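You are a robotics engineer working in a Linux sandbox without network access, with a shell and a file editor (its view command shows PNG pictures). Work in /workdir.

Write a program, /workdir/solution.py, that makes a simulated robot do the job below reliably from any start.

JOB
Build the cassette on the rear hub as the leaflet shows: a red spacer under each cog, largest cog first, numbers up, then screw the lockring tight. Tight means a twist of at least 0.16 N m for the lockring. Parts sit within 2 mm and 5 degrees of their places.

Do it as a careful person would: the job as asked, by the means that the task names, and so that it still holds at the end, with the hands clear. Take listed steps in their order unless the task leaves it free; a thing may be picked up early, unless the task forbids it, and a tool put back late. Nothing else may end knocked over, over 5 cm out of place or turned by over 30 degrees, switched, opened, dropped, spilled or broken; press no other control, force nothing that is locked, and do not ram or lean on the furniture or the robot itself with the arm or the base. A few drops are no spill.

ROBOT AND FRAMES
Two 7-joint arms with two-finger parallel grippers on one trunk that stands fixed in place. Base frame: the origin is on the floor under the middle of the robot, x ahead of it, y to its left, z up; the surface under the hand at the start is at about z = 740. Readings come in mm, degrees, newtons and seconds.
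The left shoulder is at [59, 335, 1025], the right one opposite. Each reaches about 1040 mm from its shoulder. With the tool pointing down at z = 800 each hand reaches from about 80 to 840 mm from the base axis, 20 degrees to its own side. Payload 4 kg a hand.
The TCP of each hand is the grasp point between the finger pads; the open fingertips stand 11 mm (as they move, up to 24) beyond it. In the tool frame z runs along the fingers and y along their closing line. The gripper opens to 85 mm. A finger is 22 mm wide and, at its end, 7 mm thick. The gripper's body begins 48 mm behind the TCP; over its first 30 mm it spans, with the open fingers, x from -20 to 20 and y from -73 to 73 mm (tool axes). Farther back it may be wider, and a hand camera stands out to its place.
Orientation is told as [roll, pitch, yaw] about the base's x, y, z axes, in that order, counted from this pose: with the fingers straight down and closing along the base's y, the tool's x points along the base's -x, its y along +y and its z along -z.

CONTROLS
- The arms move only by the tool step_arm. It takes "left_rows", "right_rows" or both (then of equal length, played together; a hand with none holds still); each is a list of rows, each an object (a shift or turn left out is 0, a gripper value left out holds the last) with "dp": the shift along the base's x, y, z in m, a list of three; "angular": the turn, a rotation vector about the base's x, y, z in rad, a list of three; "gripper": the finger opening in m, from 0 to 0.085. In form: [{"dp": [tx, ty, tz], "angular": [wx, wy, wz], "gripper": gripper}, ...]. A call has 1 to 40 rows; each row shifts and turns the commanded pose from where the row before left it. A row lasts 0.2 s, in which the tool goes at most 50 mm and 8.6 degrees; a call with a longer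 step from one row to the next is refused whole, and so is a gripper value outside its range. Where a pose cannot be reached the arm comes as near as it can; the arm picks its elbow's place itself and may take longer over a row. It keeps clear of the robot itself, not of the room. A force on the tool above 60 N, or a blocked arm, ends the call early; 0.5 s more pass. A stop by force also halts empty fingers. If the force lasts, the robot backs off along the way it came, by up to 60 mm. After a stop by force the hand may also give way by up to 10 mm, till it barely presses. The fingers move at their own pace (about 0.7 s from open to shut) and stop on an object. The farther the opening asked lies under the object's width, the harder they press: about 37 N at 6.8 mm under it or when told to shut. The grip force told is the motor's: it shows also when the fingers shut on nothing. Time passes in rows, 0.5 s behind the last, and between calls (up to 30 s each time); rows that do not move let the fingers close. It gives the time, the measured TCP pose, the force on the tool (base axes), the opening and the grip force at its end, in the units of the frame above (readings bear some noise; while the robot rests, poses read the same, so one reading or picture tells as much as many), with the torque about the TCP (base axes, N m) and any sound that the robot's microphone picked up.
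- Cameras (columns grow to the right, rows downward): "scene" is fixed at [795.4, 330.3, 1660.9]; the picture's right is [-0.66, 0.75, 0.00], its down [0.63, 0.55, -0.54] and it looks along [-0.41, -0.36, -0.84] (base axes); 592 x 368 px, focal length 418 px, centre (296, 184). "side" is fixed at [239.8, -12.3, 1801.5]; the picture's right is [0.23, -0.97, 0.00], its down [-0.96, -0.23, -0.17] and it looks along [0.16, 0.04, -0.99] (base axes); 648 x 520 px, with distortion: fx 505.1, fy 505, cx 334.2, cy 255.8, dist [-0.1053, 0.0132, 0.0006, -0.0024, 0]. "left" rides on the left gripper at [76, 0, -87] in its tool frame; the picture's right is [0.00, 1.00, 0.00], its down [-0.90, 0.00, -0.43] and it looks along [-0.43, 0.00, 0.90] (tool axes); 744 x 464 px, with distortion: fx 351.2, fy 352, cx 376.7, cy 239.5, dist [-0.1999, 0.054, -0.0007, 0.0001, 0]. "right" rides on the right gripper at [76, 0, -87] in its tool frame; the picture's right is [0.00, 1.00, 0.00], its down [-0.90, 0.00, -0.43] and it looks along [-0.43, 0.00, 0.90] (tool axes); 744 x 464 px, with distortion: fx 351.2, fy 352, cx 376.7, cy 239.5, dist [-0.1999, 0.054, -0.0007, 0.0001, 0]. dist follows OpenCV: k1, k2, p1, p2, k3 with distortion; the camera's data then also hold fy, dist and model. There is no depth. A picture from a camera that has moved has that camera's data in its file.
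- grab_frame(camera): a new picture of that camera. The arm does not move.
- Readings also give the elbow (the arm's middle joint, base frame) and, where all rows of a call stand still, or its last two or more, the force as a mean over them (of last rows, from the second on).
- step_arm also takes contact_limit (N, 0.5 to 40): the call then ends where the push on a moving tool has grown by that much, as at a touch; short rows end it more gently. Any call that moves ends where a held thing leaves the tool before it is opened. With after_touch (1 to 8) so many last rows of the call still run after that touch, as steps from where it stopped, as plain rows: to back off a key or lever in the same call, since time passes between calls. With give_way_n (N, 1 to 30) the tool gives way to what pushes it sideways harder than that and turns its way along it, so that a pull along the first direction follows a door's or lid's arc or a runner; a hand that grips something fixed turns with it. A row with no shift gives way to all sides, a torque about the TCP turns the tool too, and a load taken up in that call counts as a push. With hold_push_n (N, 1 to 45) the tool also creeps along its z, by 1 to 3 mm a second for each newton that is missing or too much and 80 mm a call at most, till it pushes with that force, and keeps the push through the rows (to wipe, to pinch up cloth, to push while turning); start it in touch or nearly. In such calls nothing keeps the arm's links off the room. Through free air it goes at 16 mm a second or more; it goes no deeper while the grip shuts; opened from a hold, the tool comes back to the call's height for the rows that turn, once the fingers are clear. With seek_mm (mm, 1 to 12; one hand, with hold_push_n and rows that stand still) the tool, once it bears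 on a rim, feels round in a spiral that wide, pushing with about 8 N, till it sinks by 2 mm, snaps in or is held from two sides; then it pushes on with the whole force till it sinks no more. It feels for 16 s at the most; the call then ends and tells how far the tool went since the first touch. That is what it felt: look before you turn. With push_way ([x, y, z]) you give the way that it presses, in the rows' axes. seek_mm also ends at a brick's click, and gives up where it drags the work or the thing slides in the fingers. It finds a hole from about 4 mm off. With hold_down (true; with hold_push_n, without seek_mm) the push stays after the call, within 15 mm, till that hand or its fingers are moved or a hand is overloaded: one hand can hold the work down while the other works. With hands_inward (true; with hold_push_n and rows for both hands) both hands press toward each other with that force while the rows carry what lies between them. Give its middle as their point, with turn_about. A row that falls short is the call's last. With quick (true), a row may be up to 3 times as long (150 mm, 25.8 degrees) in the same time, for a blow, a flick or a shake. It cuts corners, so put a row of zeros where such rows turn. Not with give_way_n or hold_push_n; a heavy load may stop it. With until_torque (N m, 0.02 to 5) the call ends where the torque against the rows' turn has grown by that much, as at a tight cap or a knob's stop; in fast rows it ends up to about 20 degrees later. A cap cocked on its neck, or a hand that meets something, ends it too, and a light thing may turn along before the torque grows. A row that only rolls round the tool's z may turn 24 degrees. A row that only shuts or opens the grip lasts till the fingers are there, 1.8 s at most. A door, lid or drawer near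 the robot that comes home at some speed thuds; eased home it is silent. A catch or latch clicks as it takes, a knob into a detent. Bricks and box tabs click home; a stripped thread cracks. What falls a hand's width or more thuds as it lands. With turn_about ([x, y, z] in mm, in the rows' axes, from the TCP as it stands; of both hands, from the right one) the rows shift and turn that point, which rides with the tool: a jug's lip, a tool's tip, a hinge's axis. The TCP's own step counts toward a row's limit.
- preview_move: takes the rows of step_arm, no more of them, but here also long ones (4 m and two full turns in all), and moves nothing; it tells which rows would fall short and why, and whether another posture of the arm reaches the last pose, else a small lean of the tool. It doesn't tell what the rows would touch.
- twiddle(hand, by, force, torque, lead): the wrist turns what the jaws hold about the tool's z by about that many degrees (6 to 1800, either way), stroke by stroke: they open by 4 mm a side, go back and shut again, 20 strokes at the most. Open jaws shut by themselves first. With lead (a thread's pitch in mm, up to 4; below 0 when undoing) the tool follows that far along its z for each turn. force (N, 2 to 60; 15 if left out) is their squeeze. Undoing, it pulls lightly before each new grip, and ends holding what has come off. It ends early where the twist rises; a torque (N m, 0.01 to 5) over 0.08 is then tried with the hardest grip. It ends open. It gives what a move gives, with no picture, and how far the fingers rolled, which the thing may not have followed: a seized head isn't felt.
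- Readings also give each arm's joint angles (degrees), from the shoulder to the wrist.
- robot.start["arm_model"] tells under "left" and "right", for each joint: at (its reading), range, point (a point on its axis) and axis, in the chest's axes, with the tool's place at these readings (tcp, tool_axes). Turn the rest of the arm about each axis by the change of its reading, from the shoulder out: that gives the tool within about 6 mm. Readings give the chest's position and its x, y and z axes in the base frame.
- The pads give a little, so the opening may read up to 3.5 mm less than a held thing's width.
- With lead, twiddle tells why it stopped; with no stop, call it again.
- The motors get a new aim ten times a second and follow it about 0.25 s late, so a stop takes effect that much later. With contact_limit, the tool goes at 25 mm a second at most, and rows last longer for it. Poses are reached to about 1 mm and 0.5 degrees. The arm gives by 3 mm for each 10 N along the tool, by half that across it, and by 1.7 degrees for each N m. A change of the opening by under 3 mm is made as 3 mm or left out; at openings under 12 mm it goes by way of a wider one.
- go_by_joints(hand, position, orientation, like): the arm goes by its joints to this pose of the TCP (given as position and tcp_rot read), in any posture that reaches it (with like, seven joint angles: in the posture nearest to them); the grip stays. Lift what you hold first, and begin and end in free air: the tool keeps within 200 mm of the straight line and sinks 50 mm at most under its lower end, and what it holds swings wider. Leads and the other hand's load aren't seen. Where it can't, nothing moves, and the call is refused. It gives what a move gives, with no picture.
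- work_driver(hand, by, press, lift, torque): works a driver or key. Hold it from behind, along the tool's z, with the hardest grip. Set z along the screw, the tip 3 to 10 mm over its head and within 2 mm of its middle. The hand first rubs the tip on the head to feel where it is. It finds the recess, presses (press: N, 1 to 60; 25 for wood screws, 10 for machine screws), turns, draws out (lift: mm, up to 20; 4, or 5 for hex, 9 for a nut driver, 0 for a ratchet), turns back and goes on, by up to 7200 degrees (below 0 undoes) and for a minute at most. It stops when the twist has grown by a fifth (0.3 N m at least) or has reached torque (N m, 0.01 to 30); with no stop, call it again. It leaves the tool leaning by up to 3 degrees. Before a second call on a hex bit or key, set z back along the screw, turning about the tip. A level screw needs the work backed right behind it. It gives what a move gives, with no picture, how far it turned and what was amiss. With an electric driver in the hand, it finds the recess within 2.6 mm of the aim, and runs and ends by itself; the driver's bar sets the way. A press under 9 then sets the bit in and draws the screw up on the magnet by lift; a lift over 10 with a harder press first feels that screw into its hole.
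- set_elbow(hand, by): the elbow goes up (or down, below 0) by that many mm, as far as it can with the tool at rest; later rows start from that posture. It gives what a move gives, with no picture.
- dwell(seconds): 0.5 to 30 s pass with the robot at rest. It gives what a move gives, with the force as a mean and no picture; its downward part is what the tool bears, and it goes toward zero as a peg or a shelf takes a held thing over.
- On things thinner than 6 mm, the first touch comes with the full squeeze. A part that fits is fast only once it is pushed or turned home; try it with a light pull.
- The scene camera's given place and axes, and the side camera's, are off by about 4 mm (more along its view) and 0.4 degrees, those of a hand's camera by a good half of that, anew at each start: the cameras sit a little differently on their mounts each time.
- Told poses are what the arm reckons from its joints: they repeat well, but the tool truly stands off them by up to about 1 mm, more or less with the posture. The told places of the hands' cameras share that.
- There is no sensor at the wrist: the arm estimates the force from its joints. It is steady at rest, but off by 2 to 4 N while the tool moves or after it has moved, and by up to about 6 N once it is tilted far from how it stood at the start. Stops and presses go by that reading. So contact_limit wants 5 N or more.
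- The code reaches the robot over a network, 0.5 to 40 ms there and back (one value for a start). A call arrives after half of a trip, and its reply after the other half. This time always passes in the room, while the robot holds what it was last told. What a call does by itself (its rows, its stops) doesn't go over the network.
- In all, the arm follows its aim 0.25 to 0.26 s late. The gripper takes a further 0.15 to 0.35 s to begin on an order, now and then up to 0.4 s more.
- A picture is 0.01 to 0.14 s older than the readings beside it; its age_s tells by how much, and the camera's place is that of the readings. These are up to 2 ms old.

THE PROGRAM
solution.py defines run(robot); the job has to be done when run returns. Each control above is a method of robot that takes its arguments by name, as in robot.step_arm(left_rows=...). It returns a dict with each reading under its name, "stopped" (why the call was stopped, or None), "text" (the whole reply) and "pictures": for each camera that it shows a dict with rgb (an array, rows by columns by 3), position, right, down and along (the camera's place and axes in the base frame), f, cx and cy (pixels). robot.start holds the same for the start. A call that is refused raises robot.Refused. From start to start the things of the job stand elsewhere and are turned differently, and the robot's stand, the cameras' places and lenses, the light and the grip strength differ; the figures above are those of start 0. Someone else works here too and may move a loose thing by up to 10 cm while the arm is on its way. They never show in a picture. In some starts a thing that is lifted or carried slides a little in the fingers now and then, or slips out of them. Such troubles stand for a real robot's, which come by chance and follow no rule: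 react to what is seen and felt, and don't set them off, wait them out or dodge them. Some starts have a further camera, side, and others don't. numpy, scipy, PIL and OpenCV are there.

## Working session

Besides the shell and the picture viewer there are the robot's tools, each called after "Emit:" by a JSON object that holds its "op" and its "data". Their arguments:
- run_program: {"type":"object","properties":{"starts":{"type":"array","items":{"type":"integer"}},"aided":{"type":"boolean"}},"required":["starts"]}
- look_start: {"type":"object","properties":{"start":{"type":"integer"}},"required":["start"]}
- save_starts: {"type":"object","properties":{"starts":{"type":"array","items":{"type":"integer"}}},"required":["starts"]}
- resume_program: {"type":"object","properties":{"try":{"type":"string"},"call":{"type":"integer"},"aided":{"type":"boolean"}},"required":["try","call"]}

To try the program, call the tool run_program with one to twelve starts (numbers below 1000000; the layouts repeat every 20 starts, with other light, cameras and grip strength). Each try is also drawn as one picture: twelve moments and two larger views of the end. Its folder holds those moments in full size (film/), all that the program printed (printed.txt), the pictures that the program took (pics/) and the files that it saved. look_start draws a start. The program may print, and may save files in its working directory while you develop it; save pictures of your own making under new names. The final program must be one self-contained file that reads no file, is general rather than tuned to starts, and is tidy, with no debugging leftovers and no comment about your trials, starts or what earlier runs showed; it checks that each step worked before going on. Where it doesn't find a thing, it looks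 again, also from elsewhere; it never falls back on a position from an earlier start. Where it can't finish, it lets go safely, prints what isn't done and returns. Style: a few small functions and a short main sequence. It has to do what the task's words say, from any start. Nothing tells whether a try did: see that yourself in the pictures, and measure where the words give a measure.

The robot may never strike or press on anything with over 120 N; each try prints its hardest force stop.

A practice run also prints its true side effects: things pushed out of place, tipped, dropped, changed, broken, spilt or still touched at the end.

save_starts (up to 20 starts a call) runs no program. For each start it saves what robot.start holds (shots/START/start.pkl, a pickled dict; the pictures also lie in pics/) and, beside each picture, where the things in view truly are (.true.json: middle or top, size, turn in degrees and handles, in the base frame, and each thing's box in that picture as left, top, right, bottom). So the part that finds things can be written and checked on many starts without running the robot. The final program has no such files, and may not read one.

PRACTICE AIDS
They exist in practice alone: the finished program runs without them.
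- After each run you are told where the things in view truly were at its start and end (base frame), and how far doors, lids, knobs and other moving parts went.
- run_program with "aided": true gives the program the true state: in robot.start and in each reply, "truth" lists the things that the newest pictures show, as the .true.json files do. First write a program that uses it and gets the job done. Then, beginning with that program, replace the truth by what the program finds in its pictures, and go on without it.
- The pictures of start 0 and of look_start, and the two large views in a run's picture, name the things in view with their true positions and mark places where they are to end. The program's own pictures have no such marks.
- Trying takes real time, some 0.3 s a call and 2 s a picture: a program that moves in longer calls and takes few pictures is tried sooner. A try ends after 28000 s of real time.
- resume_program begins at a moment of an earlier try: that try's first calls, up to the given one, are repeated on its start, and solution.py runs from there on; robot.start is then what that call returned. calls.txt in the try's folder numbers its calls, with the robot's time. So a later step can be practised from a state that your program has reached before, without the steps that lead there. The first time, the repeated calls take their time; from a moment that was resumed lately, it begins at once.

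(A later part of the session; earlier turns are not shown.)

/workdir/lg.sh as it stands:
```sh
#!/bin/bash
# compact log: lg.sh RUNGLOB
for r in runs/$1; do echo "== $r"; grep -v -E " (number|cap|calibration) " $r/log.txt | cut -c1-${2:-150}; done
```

```bash
cd /workdir && cat src/d_hand.py src/e_find.py src/f_grasp.py
```

```text
# ---------------------------------------------------------------- the hands

TOOL_DOWN = turn('y', 180)
ARM_REACH, WRIST_TO_TCP = 715.0, 310.0


def finger_reach(opening):
    """How far the fingertips stand beyond the TCP; they swing forward as they shut."""
    return .89 * np.sqrt(57.15 ** 2 - (min(opening, WIDE_OPEN) / 2 - 4.9) ** 2) - 27.3


class Hand:
    """One arm with its gripper and camera."""

    def __init__(self, robot, side):
        self.robot, self.side, self.reply = robot, side, robot.start
        self.sign = 1 if side == 'left' else -1
        self.shoulder = np.add(robot.start['chest position'],
                               robot.start['arm_model'][side]['point'][1])
        self.mount_error = np.eye(4)
        self.hub = None          # the end of the axle, as this arm reckons it
        self.load = None         # pose of the held part in the tool frame

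    def reading(self, name):
        return self.reply[f'{self.side}_{name}']

    @property
    def pose(self):
        return shift(*self.reading('position')) @ turn('xyz', self.reading('tcp_rot')) @ TOOL_DOWN

    def look(self):
        shot = self.robot.grab_frame(camera=self.side)['pictures'][self.side]
        return Picture(shot, self.mount_error)

    def stretch(self, pose):
        return np.linalg.norm(pose[:3, 3] - WRIST_TO_TCP * pose[:3, 2] - self.shoulder)

    def bearing(self, point):
        return np.degrees(np.arctan2(*(point[:2] - self.shoulder[:2])[::-1]))

    def lean_and_roll(self, pose):
        """The tool's lean as a rotation vector, and its roll (0 to 360) from the wrist's stop."""
        axis = np.cross(UP, -pose[:3, 2])
        lean = axis / max(np.linalg.norm(axis), 1e-9) * np.arccos(np.clip(-pose[2, 2], -1, 1))
        level = Rotation.from_rotvec(-lean).as_matrix() @ (pose @ TOOL_DOWN)[:3, :3]
        yaw = np.degrees(np.arctan2(level[1, 0], level[0, 0]))
        return lean, (yaw - self.bearing(pose[:3, 3])) % 360

    def leaning(self, pose, offset=np.eye(4)):
        """A pose with an offset, tipped toward the shoulder as far as the reach demands."""
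        way = self.bearing(pose[:3, 3])
        for lean in range(0, 40, 2):
            tipped = frame(pose[:3, 3], (turn('zyz', -way, -lean, way) @ pose)[:3, :3]) @ offset
            if self.stretch(tipped) < ARM_REACH:
                break
        return tipped

    def down_at(self, point, roll, offset=np.eye(4)):
        return self.leaning(shift(*point) @ turn('z', roll + self.bearing(point)) @ TOOL_DOWN, offset)

    def above(self, pose):
        """A pose drawn back along the fingers to above everything on the bench."""
        return self.leaning(pose @ shift(z=min(0, (self.hub[2, 3] + 45 - pose[2, 3]) / pose[2, 2])))

    def rows(self, goals, step, turn_step=7.5):
        """Rows from the present pose through the goals, round the way that the wrist can go."""
        rows, start = [], self.pose
        lean, roll = self.lean_and_roll(start)
        roll += 360 * round((180 - self.sign * self.reading('joint angles')[6] - roll) / 360)
        for goal in goals:
            new_lean, new_roll = self.lean_and_roll(goal)
            if abs((new_roll - roll + 180) % 360 - 180) < 20:
                new_roll += 360 * round((roll - new_roll) / 360)
            yaws = roll + self.bearing(start[:3, 3]), new_roll + self.bearing(goal[:3, 3])
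            way = goal[:3, 3] - start[:3, 3]
            angle = abs(yaws[1] - yaws[0]) + np.degrees(np.linalg.norm(new_lean - lean))
            count = int(max(np.linalg.norm(way) / step, angle / turn_step)) + 1
            turns = (Rotation.from_rotvec(np.linspace(lean, new_lean, count + 1))
                     * Rotation.from_rotvec(np.outer(np.radians(np.linspace(*yaws, count + 1)), UP)))
            rows += [{'dp': (way / count / 1000).tolist(), 'angular': w.tolist()}
                     for w in (turns[1:] * turns[:-1].inv()).as_rotvec()]
            start, lean, roll = goal, new_lean, new_roll
        return rows

    def play(self, rows, **options):
        """Play rows; tells whether a touch ended them early."""
        for first in range(0, len(rows), 40):
            self.reply = self.robot.step_arm(**{f'{self.side}_rows': rows[first:first + 40]},
                                             **options)
            stopped = self.reply['stopped']
            if not stopped:
                continue
            if 'left the tool' in stopped and self.load is not None:
                self.load = None
                raise Trouble('it slipped out of the fingers')
            if 'left the tool' not in stopped and not options:
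                raise Trouble(stopped)
            return 'left the tool' not in stopped
        return False

    def can_reach(self, goals):
        rows = self.rows(goals, 150, 30)[:40]
        return 'fall short' not in self.robot.preview_move(**{f'{self.side}_rows': rows})['text']

    def move(self, goal, opening=None, step=None):
        for _ in range(3):
            rows = self.rows([goal], step or (45 if self.load is None else 25))
            if opening is not None:
                rows[0]['gripper'] = min(opening, WIDE_OPEN) / 1000
            self.play(rows + [{}])
            if np.linalg.norm((self.pose - goal)[:3, 3]) < 6:
                return
        raise Trouble(f'the {self.side} hand fell short of its goal')

    def feel(self, goal, step=4.0, force=8.0):
        """Move slowly toward a pose; tells whether something was touched on the way."""
        return self.play(self.rows([goal], step, 4), contact_limit=force)

    def grip(self, opening):
        """Open or shut the jaws, going on where rubbing fingertips end the call early."""
        for _ in range(3):
            self.play([{'gripper': float(np.clip(opening, 0, WIDE_OPEN)) / 1000}, {}, {}])
            if not self.reply['stopped']:
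                return

    def rise(self):
        if self.pose[2, 3] < self.hub[2, 3] + 40:
            self.move(self.above(self.pose))

    def travel(self, goal, opening=None):
        """Go to a pose over the top of things, unless it is close by."""
        ahead = np.linalg.inv(self.pose) @ goal
        if np.hypot(*ahead[:2, 3]) > 15 or np.trace(ahead[:3, :3]) < 2.96:
            self.rise()
            if goal[2, 3] < self.hub[2, 3] + 40:
                self.move(self.above(goal), opening)
        self.move(goal, opening)

    def is_twisted(self, limit):
        """Whether rolling the hand has dragged the elbow round, toward the shoulder's stops."""
        _, raised, swung, *_ = self.reading('joint angles')
        return abs(swung) > limit or raised < -limit / 4

    def park(self):
        """Go aside and bring the elbow back up over the arm."""
        x, y, z = self.hub[:3, 3]
        place = np.array([max(x - 130, 430), y + 380 * self.sign, z + 160])
        roll = np.clip(self.lean_and_roll(self.pose)[1], 40, 320)
        with suppress(Trouble):
            if np.linalg.norm(self.pose[:3, 3] - place) > 30:
                self.travel(self.down_at(place, roll))
        with suppress(self.robot.Refused):
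            if self.is_twisted(30) and self.pose[2, 3] > z + 120:
                like = [-self.sign * self.bearing(place), 20, 0, 80, 0, 80, self.sign * (180 - roll)]
                self.reply = self.robot.go_by_joints(
                    hand=self.side, position=self.reading('position'),
                    orientation=self.reading('tcp_rot'), like=[float(angle) for angle in like])


# ---------------------------------------------------------------- finding the hub and the parts

class Bench:
    """What is known of the work: the hands, the parts in building order, the kit's posts."""

    def __init__(self, robot):
        self.robot = robot
        self.hands = [Hand(robot, 'left'), Hand(robot, 'right')]
        self.loose = [part for k, teeth in enumerate(TOOTH_COUNTS)
                      for part in (spacer(k + 1), cog(teeth))] + [lockring()]
        self.built, self.posts = [], []
        self.hand = self.hands[0]

    @property
    def hub(self):
        return self.hands[0].hub

    def use(self, hand):
        """Make this the working hand, and clear the other out of its way."""
        self.hands[hand is self.hands[0]].park()
        if hand.is_twisted(60):
            hand.park()
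        self.hand = hand
        return hand

    def upright_hand(self):
        """Work with a hand that reaches the hub with its fingers straight down."""
        over = self.hub @ shift(z=60) @ TOOL_DOWN
        return self.use(min(self.hands, key=lambda hand: (max(hand.stretch(over), ARM_REACH),
                                                          hand is not self.hand)))

    def height(self, part):
        """How far a part's lower face is over the mat."""
        return part.pose[2, 3] - part.thickness - self.hub[2, 3] - STAND_FOOT

    def seat(self, part):
        """The height, from the axle's end, of the next part's lower face once it is on."""
        if part.look == 'dark':
            return SPLINE_TOP - 1.5
        return SPLINE_SEAT + sum(done.thickness for done in self.built)

    def top_cog(self, part):
        """The height of the cog that the fingertips meet when they put the next part on."""
        return self.seat(part) - SPACER_THICKNESS * bool(part.teeth)


def stand_place(pictures):
    """Roughly where the hub's blue stand is: the bluest spot with green mat all round it."""
    score = 0
    for picture in pictures:
        (green, grid), (blue, _) = (picture.plan_view(look, np.array([550, 0, TABLE_Z]), 500, 4)
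                                    for look in ('green', 'blue'))
        score = score + (cv2.blur((blue > .15) * 1.0, (19, 19))
                         * cv2.blur((green > .08) * 1.0, (55, 55)) ** 2)
    return grid[np.unravel_index(np.argmax(score), score.shape)]


def see_cap(picture, hub, half=0):
    """The hub's pose as the bright cap on its axle shows it, or None."""
    cap, guess = axle_cap(), hub @ shift(z=CAP_TOP)
    spots = ring_spots(picture, cap, guess[:3, 3], half, 4) if half else [guess[:3, 3]]
    pose, match = fit([picture], cap, [frame(spot, hub[:3, :3]) for spot in spots],
                      (4, 4, .01, .01, .01), 2.5)
    note('cap', pose, match)
    return frame(pose[:3, 3] - UP * CAP_TOP, hub[:3, :3]) if match > .6 else None


def calibrate(hand):
    """Find the hub and the camera's place on its mount: view the axle all round, then touch it."""
    sights = []
    for roll, aside, height in ((40, 0, 110), (40, -60, 50), (40, 0, 40), (180, 0, 40),
                                (180, 30, 130), (320, 0, 40)):
        roll = 180 + (roll - 180) * hand.sign
        hand.move(hand.down_at(hand.hub[:3, 3], roll, shift(aside, 0, -height)), WIDE_OPEN)
        picture = hand.look()
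        hub = see_cap(picture, hand.hub, 12 if sights else 45)
        if hub is not None:
            sights.append((picture, picture.pixels(hub[:3, 3] + UP * CAP_TOP)))
            hand.hub = hub
        elif not sights:
            break
    if len(sights) < 5:
        raise Trouble('the hub was not found')

    def misfit(values, touched):
        hand.mount_error = shift(*values[3:6]) @ turn('xyz', values[6:])
        errors = [values[3:6] / 2.5, values[6:] / .25, [(values[2] - z) / .1 for z in touched]]
        for picture, pixel in sights:
            picture.pose = picture.told @ hand.mount_error
            errors.append((picture.pixels(values[:3] + UP * CAP_TOP) - pixel) / .5)
        return np.concatenate(errors)

    def solve(*touched):
        found = least_squares(misfit, np.r_[hand.hub[:3, 3], np.zeros(6)], args=(touched,)).x
        note('calibration', found, misfit(found, touched)[6:])
        hand.hub[:3, 3] = found[:3]
        misfit(found, touched)

    solve()
    above = hand.down_at(hand.hub[:3, 3], roll, shift(z=-finger_reach(0) - 12))
    hand.grip(0)
    hand.move(above)
    if not hand.feel(above @ shift(z=20), 1, 5):
        raise Trouble('the axle was not felt')
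    solve((hand.pose @ shift(z=finger_reach(0)))[2, 3] - .08 * tilt_of(above))
    hand.rise()


def find_hub(bench):
    """Find the hub for both hands; if it is not where it seemed to be, look again from above."""
    pictures = [Picture(shot) for shot in bench.robot.start['pictures'].values()]
    for retry in bench.hands + [None]:
        for hand in bench.hands:
            hand.hub, hand.mount_error = shift(*stand_place(pictures) - UP * STAND_FOOT), np.eye(4)
        try:
            calibrate(bench.use(bench.hands[1]))
            bench.hands[0].hub = bench.hands[1].hub.copy()
            return calibrate(bench.use(bench.hands[0]))
        except Trouble:
            if retry is None:
                raise
            bench.use(retry).travel(retry.down_at(np.array([400, 100 * retry.sign, 1130]),
                                                  180 - 145 * retry.sign))
            pictures = [retry.look()]


def lying_ways(part):
    """Turns that a part may have when it lies flat or leans on something."""
    leans = [turn('zyz', -way, tilt, way) for tilt, count in ((0, 1), (18, 6), (36, 10))
             for way in np.arange(count) * 360 / count]
    return np.array([lean @ spin for lean in leans for spin in part.spins])


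def plausible(bench, part, pose):
    """Whether a part can rest there: on the bench or the hub, and not where another part is."""
    x, y, z = pose[:3, 3] - bench.hub[:3, 3]
    on_hub = np.hypot(x, y) < 50 and bench.seat(part) - 1 < z < 25
    on_bench = STAND_FOOT - 12 < z < STAND_FOOT + 45 and np.hypot(x, y) > 30
    taken = [other.pose[:3, 3] for other in bench.loose if other is not part
             and other.look == part.look and other.pose is not None]
    return (on_hub or on_bench) and all(np.linalg.norm(pose[:2, 3] - p[:2]) > 14 for p in taken)


def sightings(bench, picture, part, fussy):
    """Where a part may be in a picture of the kit, as (merit, pose); fussy keeps to the mat."""
    middle = bench.hub[:3, 3]
    spots = list(ring_spots(picture, part, middle + UP * (STAND_FOOT + 12), 330, 14))
    for height in (0, bench.seat(part) + part.thickness):
        spots += list(ring_spots(picture, part, middle + UP * height, 35, 1))
    for spot in spots:
        pose, match = fit([picture], part, shift(*spot) @ lying_ways(part), reach=5)
        bore = picture.pixels(apply(pose, spokes(12) * .6 * part.band[0]))
        on_mat = np.sort(picture.read('green', bore))[-4] > .06
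        away = np.linalg.norm(pose[:2, 3] - middle[:2])
        match -= .15 * sum(np.linalg.norm((pose - old)[:2, 3]) < 14 for old in part.doubted)
        if match > .62 and (not fussy or (match > .8 and (on_mat or away < 30))):
            yield match - away / 1000, pose


def overviews(bench):
    """Pictures of the kit, first from afar, then of each corner and from other sides."""
    for x, y, distance, roll in ((-10, 90, 430, 35), (110, 130, 300, 35), (-130, 150, 300, 35),
                                 (0, 60, 280, 270), (20, 250, 380, 100), (60, 40, 300, 130)):
        for hand in bench.hands:
            target = bench.hub[:3, 3] + [x, y * hand.sign, STAND_FOOT]
            offset = shift(.36 * distance - 76, 0, 87 - .93 * distance)
            with suppress(Trouble):
                bench.use(hand).travel(hand.down_at(target, 180 + (roll - 180) * hand.sign, offset),
                                       WIDE_OPEN)
            yield hand.look()


def survey(bench):
    """Look over the kit till every loose part has a place; gives the pictures that it took."""
    pictures, views = [], overviews(bench)
    while missing := [part for part in bench.loose if part.pose is None]:
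        pictures.append(next(views, None))
        if pictures[-1] is None:
            raise Trouble('not found: ' + ', '.join(part.name for part in missing))
        kinds = {(part.look, part.teeth): part for part in missing}
        seen = {kind: list(sightings(bench, pictures[-1], part, fussy=len(pictures) <= 6))
                for kind, part in kinds.items()}
        offers = [(*offer, part) for part in missing for offer in seen[part.look, part.teeth]]
        for merit, pose, part in sorted(offers, key=lambda offer: -offer[0]):
            if part.pose is None and plausible(bench, part, pose):
                part.pose = pose
                note('found', part.name, pose, merit)
    return pictures


def take_stock(bench):
    """Find every part. Raised ones stand on posts, and the cogs lie keyed as the hub is."""
    pictures = survey(bench)
    spacers = [part for part in bench.loose if part.look == 'red']
    places = sorted((part.pose for part in spacers), key=lambda pose: np.hypot(*(pose - bench.hub)[:2, 3]))
    for part, pose in zip(spacers, places[:1] + places[:0:-1]):     # the handiest ones go on last
        part.pose = pose
    bench.posts = [(part.pose, 22 if part.teeth else 17) for part in bench.loose[:-1]
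                   if bench.height(part) > 5]
    cogs, keyed = [part for part in bench.loose if part.teeth], []
    for picture in chain(pictures, overviews(bench)):
        poses = [read_number(picture, part, fit([picture], part, part.pose)[0]) for part in cogs]
        keyed += [pose[:2, 0] for pose in poses if pose is not None]
        if len(keyed) >= 5:
            for hand in bench.hands:
                hand.hub = shift(*hand.hub[:3, 3]) @ heading(np.median(keyed, axis=0))
            note('stock', bench.hub, len(keyed))
            return
    raise Trouble('the numbers on the cogs could not be read')


# ---------------------------------------------------------------- choosing a grasp

Grasp = namedtuple('Grasp', 'hand tool width on_mat')


def obstacles(bench, part):
    """Points near a part: on the hub and its stand, the posts, the leaflets and the other parts."""
    def disc(pose, radius, z=0.0):
        return apply(pose, np.vstack([spokes(int(r) + 1) * r + UP * z
                                      for r in np.arange(radius, 0, -10)]))

    hub, mat = bench.hub, bench.hub @ shift(z=STAND_FOOT)
    clouds = [disc(mat, 48, 6), disc(hub, 9), disc(hub, 17, SPLINE_TOP), disc(mat @ shift(117), 13, 11)]
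    clouds += [disc(hub, 30, z) for z in np.arange(SPLINE_SEAT - 1, STAND_FOOT, -15)]
    clouds += [disc(pose, radius, -2) for pose, radius in bench.posts]
    clouds += [disc(other.pose, other.radius) for other in bench.built + bench.loose
               if other is not part and other.pose is not None]
    clouds += [apply(mat, np.array([[182 + .6 * z, y, z] for z in range(0, 260, 20)
                                    for y in range(-500, 500, 20)]))]
    points = np.vstack(clouds)
    return points[np.linalg.norm(points - part.pose[:3, 3], axis=1) < 260]


def hand_blocks(width):
    """The gripper as blocks (x from, x to, |y| from, |y| to, front z) that reach back along z."""
    half, tips = min(width + 10, WIDE_OPEN) / 2, finger_reach(width)
    return np.array([[-11, 11, min(width, WIDE_OPEN) / 2, half + 8, tips],
                     [-14, 14, half, half + 20, tips - 22], [-20, 20, -99, 62 + half / 4, -32],
                     [-52, 40, -99, 40, -66], [40, 92, -99, 16, -68], [-50, 85, -99, 50, -135]])


def clearance(tool, blocks, points):
    """The least room between the hand and some points, all along its way in."""
    x, y, z = apply(np.linalg.inv(tool), points).T[:, :, None]
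    x0, x1, y0, y1, front = blocks.T
    return np.max([x0 - x, x - x1, y0 - abs(y), abs(y) - y1, z - front], 0).min()


def lowest(tool, blocks):
    corners = [(x, side * y1, front) for x0, x1, _, y1, front in blocks
               for x in (x0, x1) for side in (-1, 1)]
    return apply(tool, np.array(corners))[:, 2].min()


def grip_depth(bench, part):
    """How far past the middle of its rim to take a part, so that it still gets onto the splines."""
    if part.look == 'dark':
        return 6
    return np.clip(SPLINE_TOP - 4.5 - bench.top_cog(part) + part.thickness / 2, 4.4, DEEP_GRIP)


def grasps(part, face, depth, style):
    """Ways to take a part whose upper face is given: (tool pose, width, lean).

    'across' it; 'wedged', for a cog on its peg that is wider than the jaws open; 'by corners' of
    the pads on two teeth, for a cog that lies flat; or 'pinched' by them between bore and tooth.
    """
    count, odd = part.teeth or 18, part.teeth % 2
    place, width, leans, corner = shift(), 2 * part.radius - .3, (0, -10, 10, -20, 20, -30, 30), 0
    if style == 'wedged':
        leans = leans[:5]
    elif style == 'by corners':
        place = turn('z', (180 - 90 * odd) / count) @ shift(odd * part.radius * np.pi / 2 / count)
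        leans, corner = leans[5:], 9.6
    elif style == 'pinched':
        place = turn('z', 180 / count) @ shift(y=-(part.radius + BORE_RADIUS) / 2)
        width, leans, corner = part.radius - BORE_RADIUS, leans[5:], 9.6
    rim = face @ shift(z=-min(part.thickness, 4) / 2)
    flips = (0, 180) if odd else (0,)
    for spin, flip, lean in product(np.arange(count) * 360 / count, flips, leans):
        bite = depth - 8 * abs(np.sin(np.radians(lean))) * (depth < DEEP_GRIP and not corner)
        tool = rim @ turn('z', spin) @ place @ turn('z', flip) @ shift(WEDGE_OFFSET * (style == 'wedged'))
        tool = tool @ turn('y', lean) @ TOOL_DOWN
        yield tool @ shift(corner * np.sign(lean), 0, bite - finger_reach(width)), width, lean


def grasp_style(bench, part):
    """How deep and in which way the part can be taken where it lies."""
    flat = bench.height(part) < 3
    if not part.too_wide:
        return (0, 'by corners') if flat and part.teeth else (grip_depth(bench, part), 'across')
    if abs(bench.height(part) + part.thickness - PEG_HEIGHT) < 4 and tilt_of(part.pose) < 4:
        return grip_depth(bench, part), 'wedged'
    return 0 if flat else 1.5, 'pinched'


def awkwardness(bench, hand, route):
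    """A cost for going through poses near the arm's limits, far round or far to the other side."""
    rolls = np.array([hand.lean_and_roll(pose)[1] for pose in [hand.pose] + route])
    stretches = np.array([hand.stretch(pose) for pose in route])
    across = hand.sign * (bench.hub - route[0])[1, 3]
    return (np.abs(rolls[1] - [rolls[0], 180 - 145 * hand.sign]).sum() / 200 + stretches.max() / 200
            + max(0, stretches.max() - ARM_REACH, 290 - stretches.min(), abs(rolls[1:] - 180).max() - 165)
            + max(0, across - 110) / 20 + tilt_of(np.linalg.inv(route[0]) @ route[1]) / 6)


def plan_grasp(bench, part, hands):
    """The handiest grasp that is clear of things and in reach both here and at the hub."""
    points, (depth, style), options = obstacles(bench, part), grasp_style(bench, part), []
    for tool, width, lean in grasps(part, part.pose, depth, style):
        blocks = hand_blocks(width)
        lack = max(0, bench.hub[2, 3] + STAND_FOOT - lowest(tool, blocks))
        tool = shift(z=lack) @ tool
        room = min(clearance(pose, blocks, points) for pose in (tool, shift(z=8) @ tool))
        cost = abs(lean) / (8 if depth == DEEP_GRIP else 3) + tilt_of(tool) / 20 + lack / 3 + .5 * max(0, 4 - room) + 3 * max(0, -room)
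        cost += 3 * max(0, 1.5 + lack - depth) + max(0, -lean) / 12
        cost += sum(2 * (np.trace(tool[:3, :3].T @ old[:3, :3]) > 2.8) for old in part.tried)
        for hand in hands:
            route = [hand.above(tool), tool, hand.hub @ shift(z=30) @ np.linalg.inv(part.pose) @ tool]
            options.append((cost + awkwardness(bench, hand, route), route,
                            Grasp(hand, tool, width, lack > 0 or depth == 0)))
    options.sort(key=lambda option: option[0])
    refused = []
    for cost, route, grasp in options:
        if not any(old.hand is grasp.hand and old.tool[:3, 2] @ grasp.tool[:3, 2] > .99 for old in refused):
            if bench.use(grasp.hand).can_reach(route):
                note('plan', part.name, style, grasp.hand.side, grasp.tool @ TOOL_DOWN, 'cost', cost, 'room', clearance(grasp.tool, hand_blocks(grasp.width), points))
                return grasp
            refused.append(grasp)
    raise Trouble('it is out of reach')
```

```bash
cd /workdir && cat src/g_steps.py
```

```text
# ---------------------------------------------------------------- picking up

def examine(bench, part):
    """Measure a loose part from two sides close by, and look for a cog's number."""
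    hand, tool, width, _ = plan_grasp(bench, part, bench.hands)
    height = max(hand.hub[2, 3] + 45 - part.pose[2, 3], 80)
    aside = 60 if tool[2, 0] > .25 else -76
    roll = np.clip(hand.lean_and_roll(tool)[1], 30, 330)
    hand.travel(hand.down_at(part.pose[:3, 3] + UP * height, roll, shift(aside)), WIDE_OPEN)
    pictures = [hand.look()]
    hand.travel(tool @ shift(z=-55), width + 7)
    pictures.append(hand.look())
    pose, match = fit(pictures, part, [part.pose, *shift(*part.pose[:3, 3]) @ lying_ways(part)], reach=5)
    level, level_match = fit(pictures, part, shift(*pose[:3, 3]) @ heading(pose[:, 0]), LYING_LEVEL)
    if tilt_of(pose) < 3 or (level_match > match - .1 and not part.teeth):
        pose = level
    note('examine', part.name, pose, match, [float(edge_match(p, part, pose[None])[0]) for p in pictures])
    numbered = [read_number(picture, part, pose) for picture in pictures if part.teeth]
    numbered = [found for found in numbered if found is not None]
    if match < (.5 if numbered else .65):
        part.doubted.append(part.pose)
        raise Trouble('it is not where it was seen')
    part.pose, part.keyed = (numbered[-1], True) if numbered else (pose, not part.teeth)


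def wedge(hand, tool):
    """Take a cog that is wider than the open jaws: push them onto its rim, against its peg."""
    ahead = heading(tool[:, 0])[:3, 0]
    hand.travel(shift(*-7 * ahead) @ tool @ shift(z=-45), WIDE_OPEN)
    hand.feel(shift(*3 * UP - 7 * ahead) @ tool)
    hand.move(shift(*3 * UP - ahead) @ tool, step=2)
    pushed = shift(*17 * ahead - 5 * UP) @ tool
    hand.play(hand.rows([pushed], 2) + [{}])
    back = (hand.pose - pushed)[:3, 3] - .5 * ahead
    hand.play([{'dp': (back / 5000).tolist()}] * 5 + [{}] * 2)
    return hand.reading('finger_gap') > WIDE_OPEN + .7


def clasp(hand, tool, width, on_mat):
    """Feel down to a grasp, right to the mat for a part that lies there, and shut the jaws."""
    hand.travel(tool @ shift(z=-45), width + 7)
    hand.feel(shift(z=4) @ tool)
    hand.feel(shift(z=-8 * on_mat) @ tool, 1.5, 5)
    if (hand.pose - tool)[2, 3] > 3.5:
        return False
    hand.grip(width - 11)
    return abs(hand.reading('finger_gap') - width) < 3.5


def pick(bench, part):
    """Examine the part, take it and lift it."""
    examine(bench, part)
    hand, tool, width, on_mat = plan_grasp(bench, part, [bench.hand])
    part.tried.append(tool)
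    holds = wedge(hand, tool) if width > WIDE_OPEN else clasp(hand, tool, width, on_mat)
    note('picked', hand.pose @ TOOL_DOWN, hand.reading('finger_gap'), hand.reading('contact_force'))
    if not holds:
        hand.grip(width + 7)
        raise Trouble('the grasp missed')
    hand.load = np.linalg.inv(hand.pose) @ part.pose
    hand.move(shift(z=8) @ hand.pose, step=4)
    hand.rise()


def let_go(hand):
    """Release the held part, drawing the jaws off one that is wedged in them, and go up."""
    hand.load = None
    if hand.reading('finger_gap') > WIDE_OPEN:
        back = -1.5e-3 * heading(hand.pose[:, 0])[:3, 0]
        hand.play([{'dp': back.tolist()}] * 11, contact_limit=40)
    hand.grip(hand.reading('finger_gap') + 7)
    hand.move(shift(z=10) @ hand.pose, step=10)
    hand.rise()


def turn_over(bench, part):
    """Pass the held part to the other hand, which takes it from its other face."""
    giver, taker = bench.hand, bench.hands[bench.hand is bench.hands[0]]
    meeting = turn('x', -90 * giver.sign) @ TOOL_DOWN
    meeting = shift(470, 0, 1060) @ turn('z', np.degrees((meeting @ giver.load)[0, 2]) / 2 * giver.sign) @ meeting
    giver.move(meeting @ shift(z=-100))
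    face = meeting @ giver.load @ shift(z=-part.thickness) @ turn('y', 180)
    held = giver.reading('finger_gap')

    def fingertips(tool, width):
        return apply(np.linalg.inv(face) @ tool,
                     np.array([[0, side * (width / 2 + 4), finger_reach(width)] for side in (-1, 1)]))

    def merit(grasp):
        tool, width, lean = grasp
        apart = np.linalg.norm(fingertips(tool, width)[:, None] - fingertips(meeting, held), axis=-1)
        return (min(apart.min(), 35) - abs(lean - 8) / 4
                + tool[:3, 0] @ [-2, 0, 3] + 30 * tool[1, 2] * giver.sign)

    how = (2.5, 'pinched') if part.too_wide else (grip_depth(bench, part), 'across')
    tool, width, _ = max(grasps(part, face, *how), key=merit)
    note('meeting', meeting, tool, face)
    taker.move(tool @ shift(z=-100), width + 12)
    giver.move(meeting)
    taker.move(tool @ shift(z=-30))
    taker.feel(tool, 2)
    taker.grip(width - 11)
    note('taken', taker.pose, giver.pose, taker.reading('finger_gap'), taker.reading('contact_force'))
    if abs(taker.reading('finger_gap') - width) < 3.5:
        taker.load, giver.load, bench.hand = np.linalg.inv(taker.pose) @ face, None, taker
    empty = giver if bench.hand is taker else taker
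    empty.grip(empty.reading('finger_gap') + 12)
    empty.move(empty.pose @ shift(z=-100), step=20)
    empty.park()
    bench.hand.move(bench.hand.down_at(bench.hub[:3, 3] + UP * 90, 180 - 145 * bench.hand.sign))
    see_load(bench.hand, part)


def fetch(bench, part):
    """Get the part into a hand, number up."""
    pick(bench, part)
    if not part.keyed:
        see_load(bench.hand, part)
    if not part.keyed:
        turn_over(bench, part)
    if not part.keyed:
        raise Trouble('its number does not show')


def set_down(bench, part):
    """If the part is still held, put it back where it was taken."""
    hand = bench.hand
    if hand.load is not None:
        with suppress(Trouble):
            hand.travel(part.tried[-1] @ shift(z=-45))
            hand.feel(part.tried[-1], 2)
        with suppress(Trouble):
            hand.feel(shift(z=TABLE_Z - hand.pose[2, 3]) @ hand.pose, 2, 5)
        let_go(hand)


# ---------------------------------------------------------------- putting on

def see_load(hand, part):
    """Measure how the part sits in the fingers, where it may have slid; gives the picture."""
    picture, tool = hand.look(), hand.pose
    pivot = shift(*hand.load[:3, 3])
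    guesses = [tool @ shift(x, 0, z) @ pivot @ turn('y', pitch) @ np.linalg.inv(pivot) @ hand.load
               for x, z, pitch in product((0, -6, 6), (0, -6, 6), (0, -14, 14, -30, 30))]
    pose, match = fit([picture], part, [guess @ spin for guess in guesses for spin in part.spins])
    note('load', np.linalg.inv(tool @ hand.load) @ pose, match)
    if match < .4:
        raise Trouble('it is not seen in the fingers')
    ray = (pose - picture.pose)[:3, 3] / np.linalg.norm((pose - picture.pose)[:3, 3])
    farther = (pose - tool @ hand.load)[:3, 3] @ ray
    pose = shift(*-ray * np.clip(farther / 2, -.8, .8)) @ pose      # one view tells distance poorly
    numbered = read_number(picture, part, pose) if part.teeth else None
    hand.load = np.linalg.inv(tool) @ (pose if numbered is None else numbered)
    part.keyed |= numbered is not None
    return picture


def over_hub(hand, part, height, aside=(0, 0)):
    """The tool pose that holds the part square over the hub, its lower face at that height."""
    return hand.hub @ shift(*aside, height + part.thickness) @ np.linalg.inv(hand.load)


def line_up(hand, part):
    """Bring the held part over the axle and correct by the camera till the two are in line."""
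    height = 40 if part.look == 'dark' else .5
    hand.travel(over_hub(hand, part, max(height, 25)))
    for _ in range(3):
        hand.feel(over_hub(hand, part, height))
        hub = see_cap(see_load(hand, part), hand.hub)
        hand.hub = hand.hub if hub is None else hub
        error = np.linalg.inv(hand.pose) @ over_hub(hand, part, height)
        if np.linalg.norm(error[:3, 3]) < 2.5 and np.trace(error[:3, :3]) > 2.997:
            return
        hand.feel(over_hub(hand, part, height + 8))


def slide_on(bench, part):
    """Lower the part onto the splines; where it bears on their ends, feel for the way in."""
    hand, room = bench.hand, SPLINE_TOP - bench.seat(part)
    gap = hand.reading('finger_gap')

    def held():
        return np.linalg.inv(hand.hub) @ hand.pose @ hand.load

    def depth():
        return SPLINE_TOP + part.thickness - held()[2, 3]

    def fingers_down():
        return lowest(hand.pose, hand_blocks(gap)) < hand.hub[2, 3] + bench.top_cog(part) + 1.2

    def lower(aside=(0, 0)):
        for height in (3.5, 2.3, 1.3):
            hand.feel(over_hub(hand, part, SPLINE_TOP + height, aside), 2, 6)
        note('aim', held())
        push = 12 if part.teeth and not part.too_wide else 8
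        hand.feel(over_hub(hand, part, SPLINE_TOP - min(room + 2.5, 7), aside), 1, push)

    def is_on():
        note('depth', depth(), hand.reading('contact_force'), 'tips', lowest(hand.pose, hand_blocks(gap)) - hand.hub[2, 3] - bench.top_cog(part))
        if depth() < 5.5 or part.too_wide:
            see_load(hand, part)
            note('seen', depth(), held())
        will_drop_on = fingers_down() and np.hypot(*held()[:2, 3]) < 1.1
        return (depth() > 1.3 or will_drop_on) and tilt_of(held()) < (4 if depth() < 9 else 9)

    lower()
    finger_in_bore = gap < part.radius
    for aside in [(0, 0), *spokes(5)[[0, 2, 4, 1, 3], :2] * .8]:
        if part.look == 'dark' or finger_in_bore or is_on():
            break
        if part.teeth and not part.too_wide and tilt_of(held()) < 7 and not fingers_down():
            hand.play([{}] * 2, hold_push_n=8, seek_mm=2, push_way=[0, 0, -1])
            note('sought', hand.reply['stopped'])
            if is_on():
                break
        if tilt_of(held()) > 4:
            aside = -.7 * heading(held()[:, 2])[:2, 0]      # toward the side that caught
            line_up(hand, part)
        lower(aside)
    if depth() > 4.5:
        hand.feel(shift(z=min(0, depth() - room)) @ hand.pose, 2, 8)
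    note('down', depth(), held())


def press_top(hand, opening, force):
    """Press the fingertips down on both sides of the axle; gives the height that they reach."""
    above = hand.hub @ shift(z=finger_reach(opening) + 10) @ TOOL_DOWN
    hand.travel(above @ shift(z=-10), opening)
    hand.grip(opening)
    hand.feel(above @ shift(z=10 - SPLINE_SEAT), 2, force)
    height = hand.pose[2, 3] - finger_reach(opening) - hand.hub[2, 3]
    note('pressed', height, hand.reading('contact_force'))
    hand.grip(opening + 15)
    hand.rise()
    return height


def looks_seated(bench, part):
    """Whether the camera shows the part level at its place; notes its pose if it shows it at all."""
    hand = bench.upright_hand()
    hand.travel(hand.hub @ shift(z=45) @ TOOL_DOWN, WIDE_OPEN)
    picture = hand.look()
    hub = see_cap(picture, hand.hub)
    seat = (hand.hub if hub is None else hub) @ shift(z=bench.seat(part) + part.thickness)
    pose, match = fit([picture], part, seat, (.3, .3, 4, 3, 3), 2)
    pose = read_number(picture, part, pose) if part.teeth else pose
    note('seated', None if pose is None else np.linalg.inv(seat) @ pose, match)
    part.pose = pose if match > .45 else None
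    if part.pose is None:
        return False
    error = np.linalg.inv(seat) @ pose
    return np.linalg.norm(error[:3, 3]) < 2.2 and np.trace(error[:3, :3]) > 2.99


def is_seated(bench, part, released):
    """Look whether the part lies at its place; if it should and does not, press it down."""
    if looks_seated(bench, part):
        return True
    if part.pose is None and not released:
        return False
    top = press_top(bench.hand, 28 if part.look == 'dark' else 36.5, 12)
    return abs(top + .2 - bench.seat(part) - part.thickness) < 1.2 or looks_seated(bench, part)


def put_on(bench, part):
    """Take one part to its place on the hub; after a mishap, find it again and start over."""
    for _ in range(12):
        survey(bench)
        released = False
        try:
            fetch(bench, part)
            line_up(bench.hand, part)
            slide_on(bench, part)
            released = True
            let_go(bench.hand)
        except (Trouble, bench.robot.Refused) as trouble:
            print(f'{part.name}: {trouble}')
            set_down(bench, part)
        if is_seated(bench, part, released):
            part.pose = bench.hub @ shift(z=bench.seat(part) + part.thickness)
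            bench.loose.remove(part)
            bench.built.append(part)
            note('## on the hub:', part.name)
            return
    raise Trouble(f'the {part.name} could not be put on')


# ---------------------------------------------------------------- tightening

def surround(hand, height):
    """Bring the open fingertips down round the lockring, to a height over the splines' ends."""
    tool = hand.down_at(hand.hub[:3, 3] + UP * (SPLINE_TOP + height + finger_reach(40)), 180)
    hand.travel(tool @ shift(z=-10), 55)
    hand.feel(tool, 2)


def screw(hand, height, degrees):
    surround(hand, height)
    hand.reply = hand.robot.twiddle(hand=hand.side, by=degrees, force=60, torque=.35, lead=1.0)
    note('twiddle', hand.reply['stopped'], hand.pose @ TOOL_DOWN, hand.reading('finger_gap'))


def twist_borne(hand):
    """The mean twist that the lockring bears in the hardest grip, over that of open fingers."""
    surround(hand, 1.7)
    means = []
    for opening in (0, 55):
        hand.grip(opening)
        twists = []
        for _ in range(12):
            hand.play([{'angular': [0, 0, -np.radians(1.5)], 'gripper': opening / 1000}] * 2)
            twists.append(hand.reading('ft_torque')[2])
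        means.append(np.mean(twists[2:]))
        note('twists', means[-1], np.array(twists), hand.reading('grip_force'))
    return means[0] - means[1]


def tighten(bench):
    """Screw the lockring on till it is down and tight twice running, with a full turn between."""
    hand, was_tight = bench.upright_hand(), False
    screw(hand, 4, 1080)
    for _ in range(8):
        screw(hand, 2, 400)
        tight = press_top(hand, 28, 6) < SPLINE_TOP + 7.2 and twist_borne(hand) > TIGHT_TWIST
        if tight and was_tight:
            return
        was_tight = tight
    raise Trouble('the lockring does not come tight')


def run(robot):
    bench = Bench(robot)
    try:
        find_hub(bench)
        take_stock(bench)
        while bench.loose:
            put_on(bench, bench.loose[0])
        tighten(bench)
        print('The cassette is built and the lockring is tight.')
    except (Trouble, robot.Refused) as trouble:
        print(f'Not done, as {trouble}:', *(f'{part.name},' for part in bench.loose), 'tightening.')
    for hand in bench.hands:
        with suppress(Trouble, robot.Refused):
            hand.grip(WIDE_OPEN)
            hand.park()
```

```bash
cd /workdir && ls runs | tail -20; ./lg.sh '054_start302' 220 | grep -v -E " (found|depth|aim|down|load|seated|seen) " | tail -60
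```

```text
051_start202
051_start205
051_start206
051_start208
051_start211
051_start212
051_start214
051_start218
051_start219
051_start221
052_start202
053_start202
054_start300
054_start302
054_start304
054_start307
054_start308
054_start310
054_start311
054_start316
  291 p39 examine 19T cog [734.1, 140.0, 762.9]/[0.0, 0.0, -0.0] 0.78 [0.5842391848564148, 0.9709928631782532] TRUE nineteen- [735.0, 140.0, 761.0] -90.0 0
  291 p39 plan 19T cog across left [734.1, 140.0, 766.1]/[0.0, 0.0, 18.9] cost 4.54 room 6.9
  298 p39 picked [734.5, 139.6, 766.1]/[0.3, 0.3, 18.9] 80.9 [-1.4, 1.3, 2.0]
  305 p39 ## 19T cog: DROPPED at [ 1. -0. 45.]
  327 p42 plan 19T cog across right [672.4, -11.5, 763.9]/[-4.6, 19.5, -120.0] cost 28.3 room -3.82
  337 p44 examine 19T cog [673.5, -10.5, 754.6]/[-7.6, 8.6, -5.0] 0.94 [0.9324992299079895, 0.9378918409347534] TRUE nineteen- [674.0, -11.0, 753.0] -152.0 169
  337 p44 plan 19T cog across right [673.0, -12.0, 764.4]/[-5.2, 19.6, -120.2] cost 28.5 room -4.13
  343 p44 picked [674.0, -12.3, 770.6]/[-4.4, 20.1, -120.2] 85.5 [-1.6, -0.8, 4.9]
  344 p44 ## 19T cog: the grasp missed
  362 p47 plan 19T cog across right [673.8, -11.5, 765.6]/[-6.6, 20.7, -112.0] cost 33.23 room -3.35
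  372 p49 examine 19T cog [673.6, -10.7, 755.0]/[-4.8, 10.4, 13.6] 0.87 [0.8194495439529419, 0.9235836863517761] TRUE nineteen- [674.0, -11.0, 753.0] -152.0 169
  372 p49 plan 19T cog across right [673.3, -12.3, 765.5]/[-6.5, 20.2, -111.9] cost 29.85 room -3.18
  378 p49 picked [674.6, -11.3, 772.4]/[-6.1, 20.5, -111.9] 85.5 [1.1, -1.9, 4.3]
  379 p49 ## 19T cog: the grasp missed
  397 p52 plan 19T cog across right [674.4, -11.8, 763.8]/[-4.5, 19.4, -112.5] cost 33.91 room -3.9
  406 p54 examine 19T cog [673.6, -10.5, 754.8]/[-4.9, 10.5, 13.3] 0.86 [0.817249596118927, 0.9123228192329407] TRUE nineteen- [674.0, -11.0, 753.0] -153.0 169
  406 p54 plan 19T cog across right [673.4, -12.0, 765.5]/[-6.5, 20.0, -112.2] cost 32.27 room -3.14
  413 p54 picked [672.5, -15.3, 774.5]/[-6.3, 19.9, -112.1] 85.5 [0.1, -1.0, 5.5]
  414 p54 ## 19T cog: the grasp missed
  432 p57 plan 19T cog across right [673.1, -11.3, 764.9]/[5.8, -20.1, 67.8] cost 31.7 room -3.28
  446 p59 examine 19T cog [673.4, -11.3, 754.6]/[-7.9, 7.7, -6.1] 0.8 [0.6462920308113098, 0.9493049383163452] TRUE nineteen- [673.0, -12.0, 753.0] -153.0 169
  446 p59 plan 19T cog across right [673.1, -12.8, 765.0]/[5.9, -20.4, 67.7] cost 30.19 room -3.11
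  452 p59 picked [673.3, -11.1, 771.5]/[5.6, -20.9, 67.9] 85.5 [-0.8, -0.4, 6.5]
  453 p59 ## 19T cog: the grasp missed
  476 p62 plan 19T cog across right [669.3, -6.8, 767.7]/[-9.7, 16.1, -87.8] cost 34.71 room -3.89
  484 p64 examine 19T cog [669.4, -7.7, 754.5]/[-5.2, 9.6, 8.4] 0.78 [0.596110999584198, 0.965117871761322] TRUE nineteen- [669.0, -8.0, 753.0] -157.0 169
  484 p64 plan 19T cog across right [669.0, -9.2, 764.7]/[-5.5, 20.3, -116.7] cost 31.72 room -3.33
  496 p64 picked [669.0, -8.5, 771.1]/[-5.8, 20.2, -117.0] 68.6 [-1.9, -0.5, 8.3]
  499 p64 ## 19T cog: the grasp missed
  520 p67 plan 19T cog across right [672.8, -8.1, 763.5]/[-4.0, 19.7, -118.4] cost 39.59 room -4.89
  530 p69 examine 19T cog [673.5, -7.0, 754.3]/[-5.4, 9.7, 6.5] 0.9 [0.8583638072013855, 0.940712571144104] TRUE nineteen- [674.0, -8.0, 752.0] -159.0 169
  530 p69 plan 19T cog across right [673.1, -8.5, 764.6]/[5.5, -20.1, 61.5] cost 38.04 room -4.49
  543 p69 picked [674.4, -8.0, 771.8]/[4.7, -20.3, 61.7] 86.1 [0.7, -0.2, 5.8]
  544 p69 ## 19T cog: the grasp missed
  588 p74 plan 19T cog across right [672.6, -9.1, 764.5]/[-5.2, 20.8, -118.3] cost 37.27 room -4.59
  597 p76 examine 19T cog [673.4, -6.9, 754.2]/[-5.9, 8.9, 6.6] 0.88 [0.8466140627861023, 0.918883204460144] TRUE nineteen- [673.0, -8.0, 752.0] -159.0 169
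  597 p76 plan 19T cog across right [672.9, -8.4, 763.9]/[-4.5, 20.2, -118.0] cost 36.92 room -4.63
  603 p76 picked [675.4, -7.8, 769.7]/[-3.2, 20.5, -117.4] 86.1 [-0.8, 0.4, 3.7]
  604 p76 ## 19T cog: the grasp missed
  622 p79 plan 19T cog across right [673.6, -7.8, 766.2]/[-8.0, 14.7, -90.1] cost 36.4 room -4.07
  631 p81 examine 19T cog [673.3, -7.1, 753.6]/[-6.9, 8.2, 6.6] 0.73 [0.5448191165924072, 0.9108930826187134] TRUE nineteen- [673.0, -8.0, 752.0] -159.0 169
  631 p81 plan 19T cog across right [672.8, -8.6, 762.9]/[-3.3, 19.8, -117.5] cost 38.61 room -4.56
  641 p81 picked [674.8, -7.2, 769.4]/[-2.5, 19.9, -117.3] 86.1 [-0.5, -0.7, 4.2]
  642 p81 ## 19T cog: the grasp missed
  674 p86 plan 19T cog across right [673.3, -8.7, 766.7]/[-8.7, 13.8, -90.3] cost 39.07 room -5.0
  682 p88 examine 19T cog [673.4, -7.1, 755.1]/[-7.9, 7.1, -12.4] 0.91 [0.9208058714866638, 0.901304304599762] TRUE nineteen- [673.0, -8.0, 752.0] -159.0 169
  682 p88 plan 19T cog across right [672.9, -8.6, 764.6]/[5.3, -20.6, 61.6] cost 38.27 room -4.55
  697 p88 picked [674.7, -7.7, 770.9]/[4.5, -20.4, 62.1] 86.1 [1.6, -1.2, 4.7]
  698 p88 ## 19T cog: the grasp missed
  740 p93 plan 19T cog across right [673.1, -8.6, 767.2]/[-9.2, 14.0, -90.5] cost 39.77 room -4.89
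  748 p95 examine 19T cog [673.4, -7.1, 754.3]/[-5.3, 8.6, 6.6] 0.89 [0.8992549777030945, 0.8908421397209167] TRUE nineteen- [673.0, -8.0, 752.0] -159.0 169
  748 p95 plan 19T cog across right [674.1, -8.8, 768.4]/[-10.0, 25.1, -82.9] cost 39.42 room -2.56
  760 p95 picked [675.5, -8.2, 773.0]/[-9.9, 25.0, -83.1] 67.3 [0.2, -1.3, 9.5]
  762 p95 ## 19T cog: the grasp missed
  793 p100 plan 19T cog across right [676.1, -7.9, 764.9]/[5.7, -21.5, 59.8] cost 41.19 room -3.88
  809 p102 examine 19T cog [677.0, -6.5, 753.8]/[-7.0, 6.9, -14.1] 0.74 [0.5630406737327576, 0.9159188866615295] TRUE nineteen- [677.0, -7.0, 752.0] -161.0 170
  809 p102 plan 19T cog across right [676.5, -8.0, 764.7]/[5.4, -21.4, 59.8] cost 42.05 room -4.29
  815 p102 picked [678.1, -10.5, 773.9]/[5.1, -21.2, 59.8] 86.1 [0.9, -1.3, 4.4]
  816 p102 ## 19T cog: the grasp missed
  825 p103 ## Not done, as the 19T cog could not be put on: 19T cog, spacer 3, 17T cog, spacer 4, 16T cog, spacer 5, 15T cog, spacer 6, 14T cog, spacer 7, 13T cog, spacer 8, 12T cog, lockring, tightening.
```

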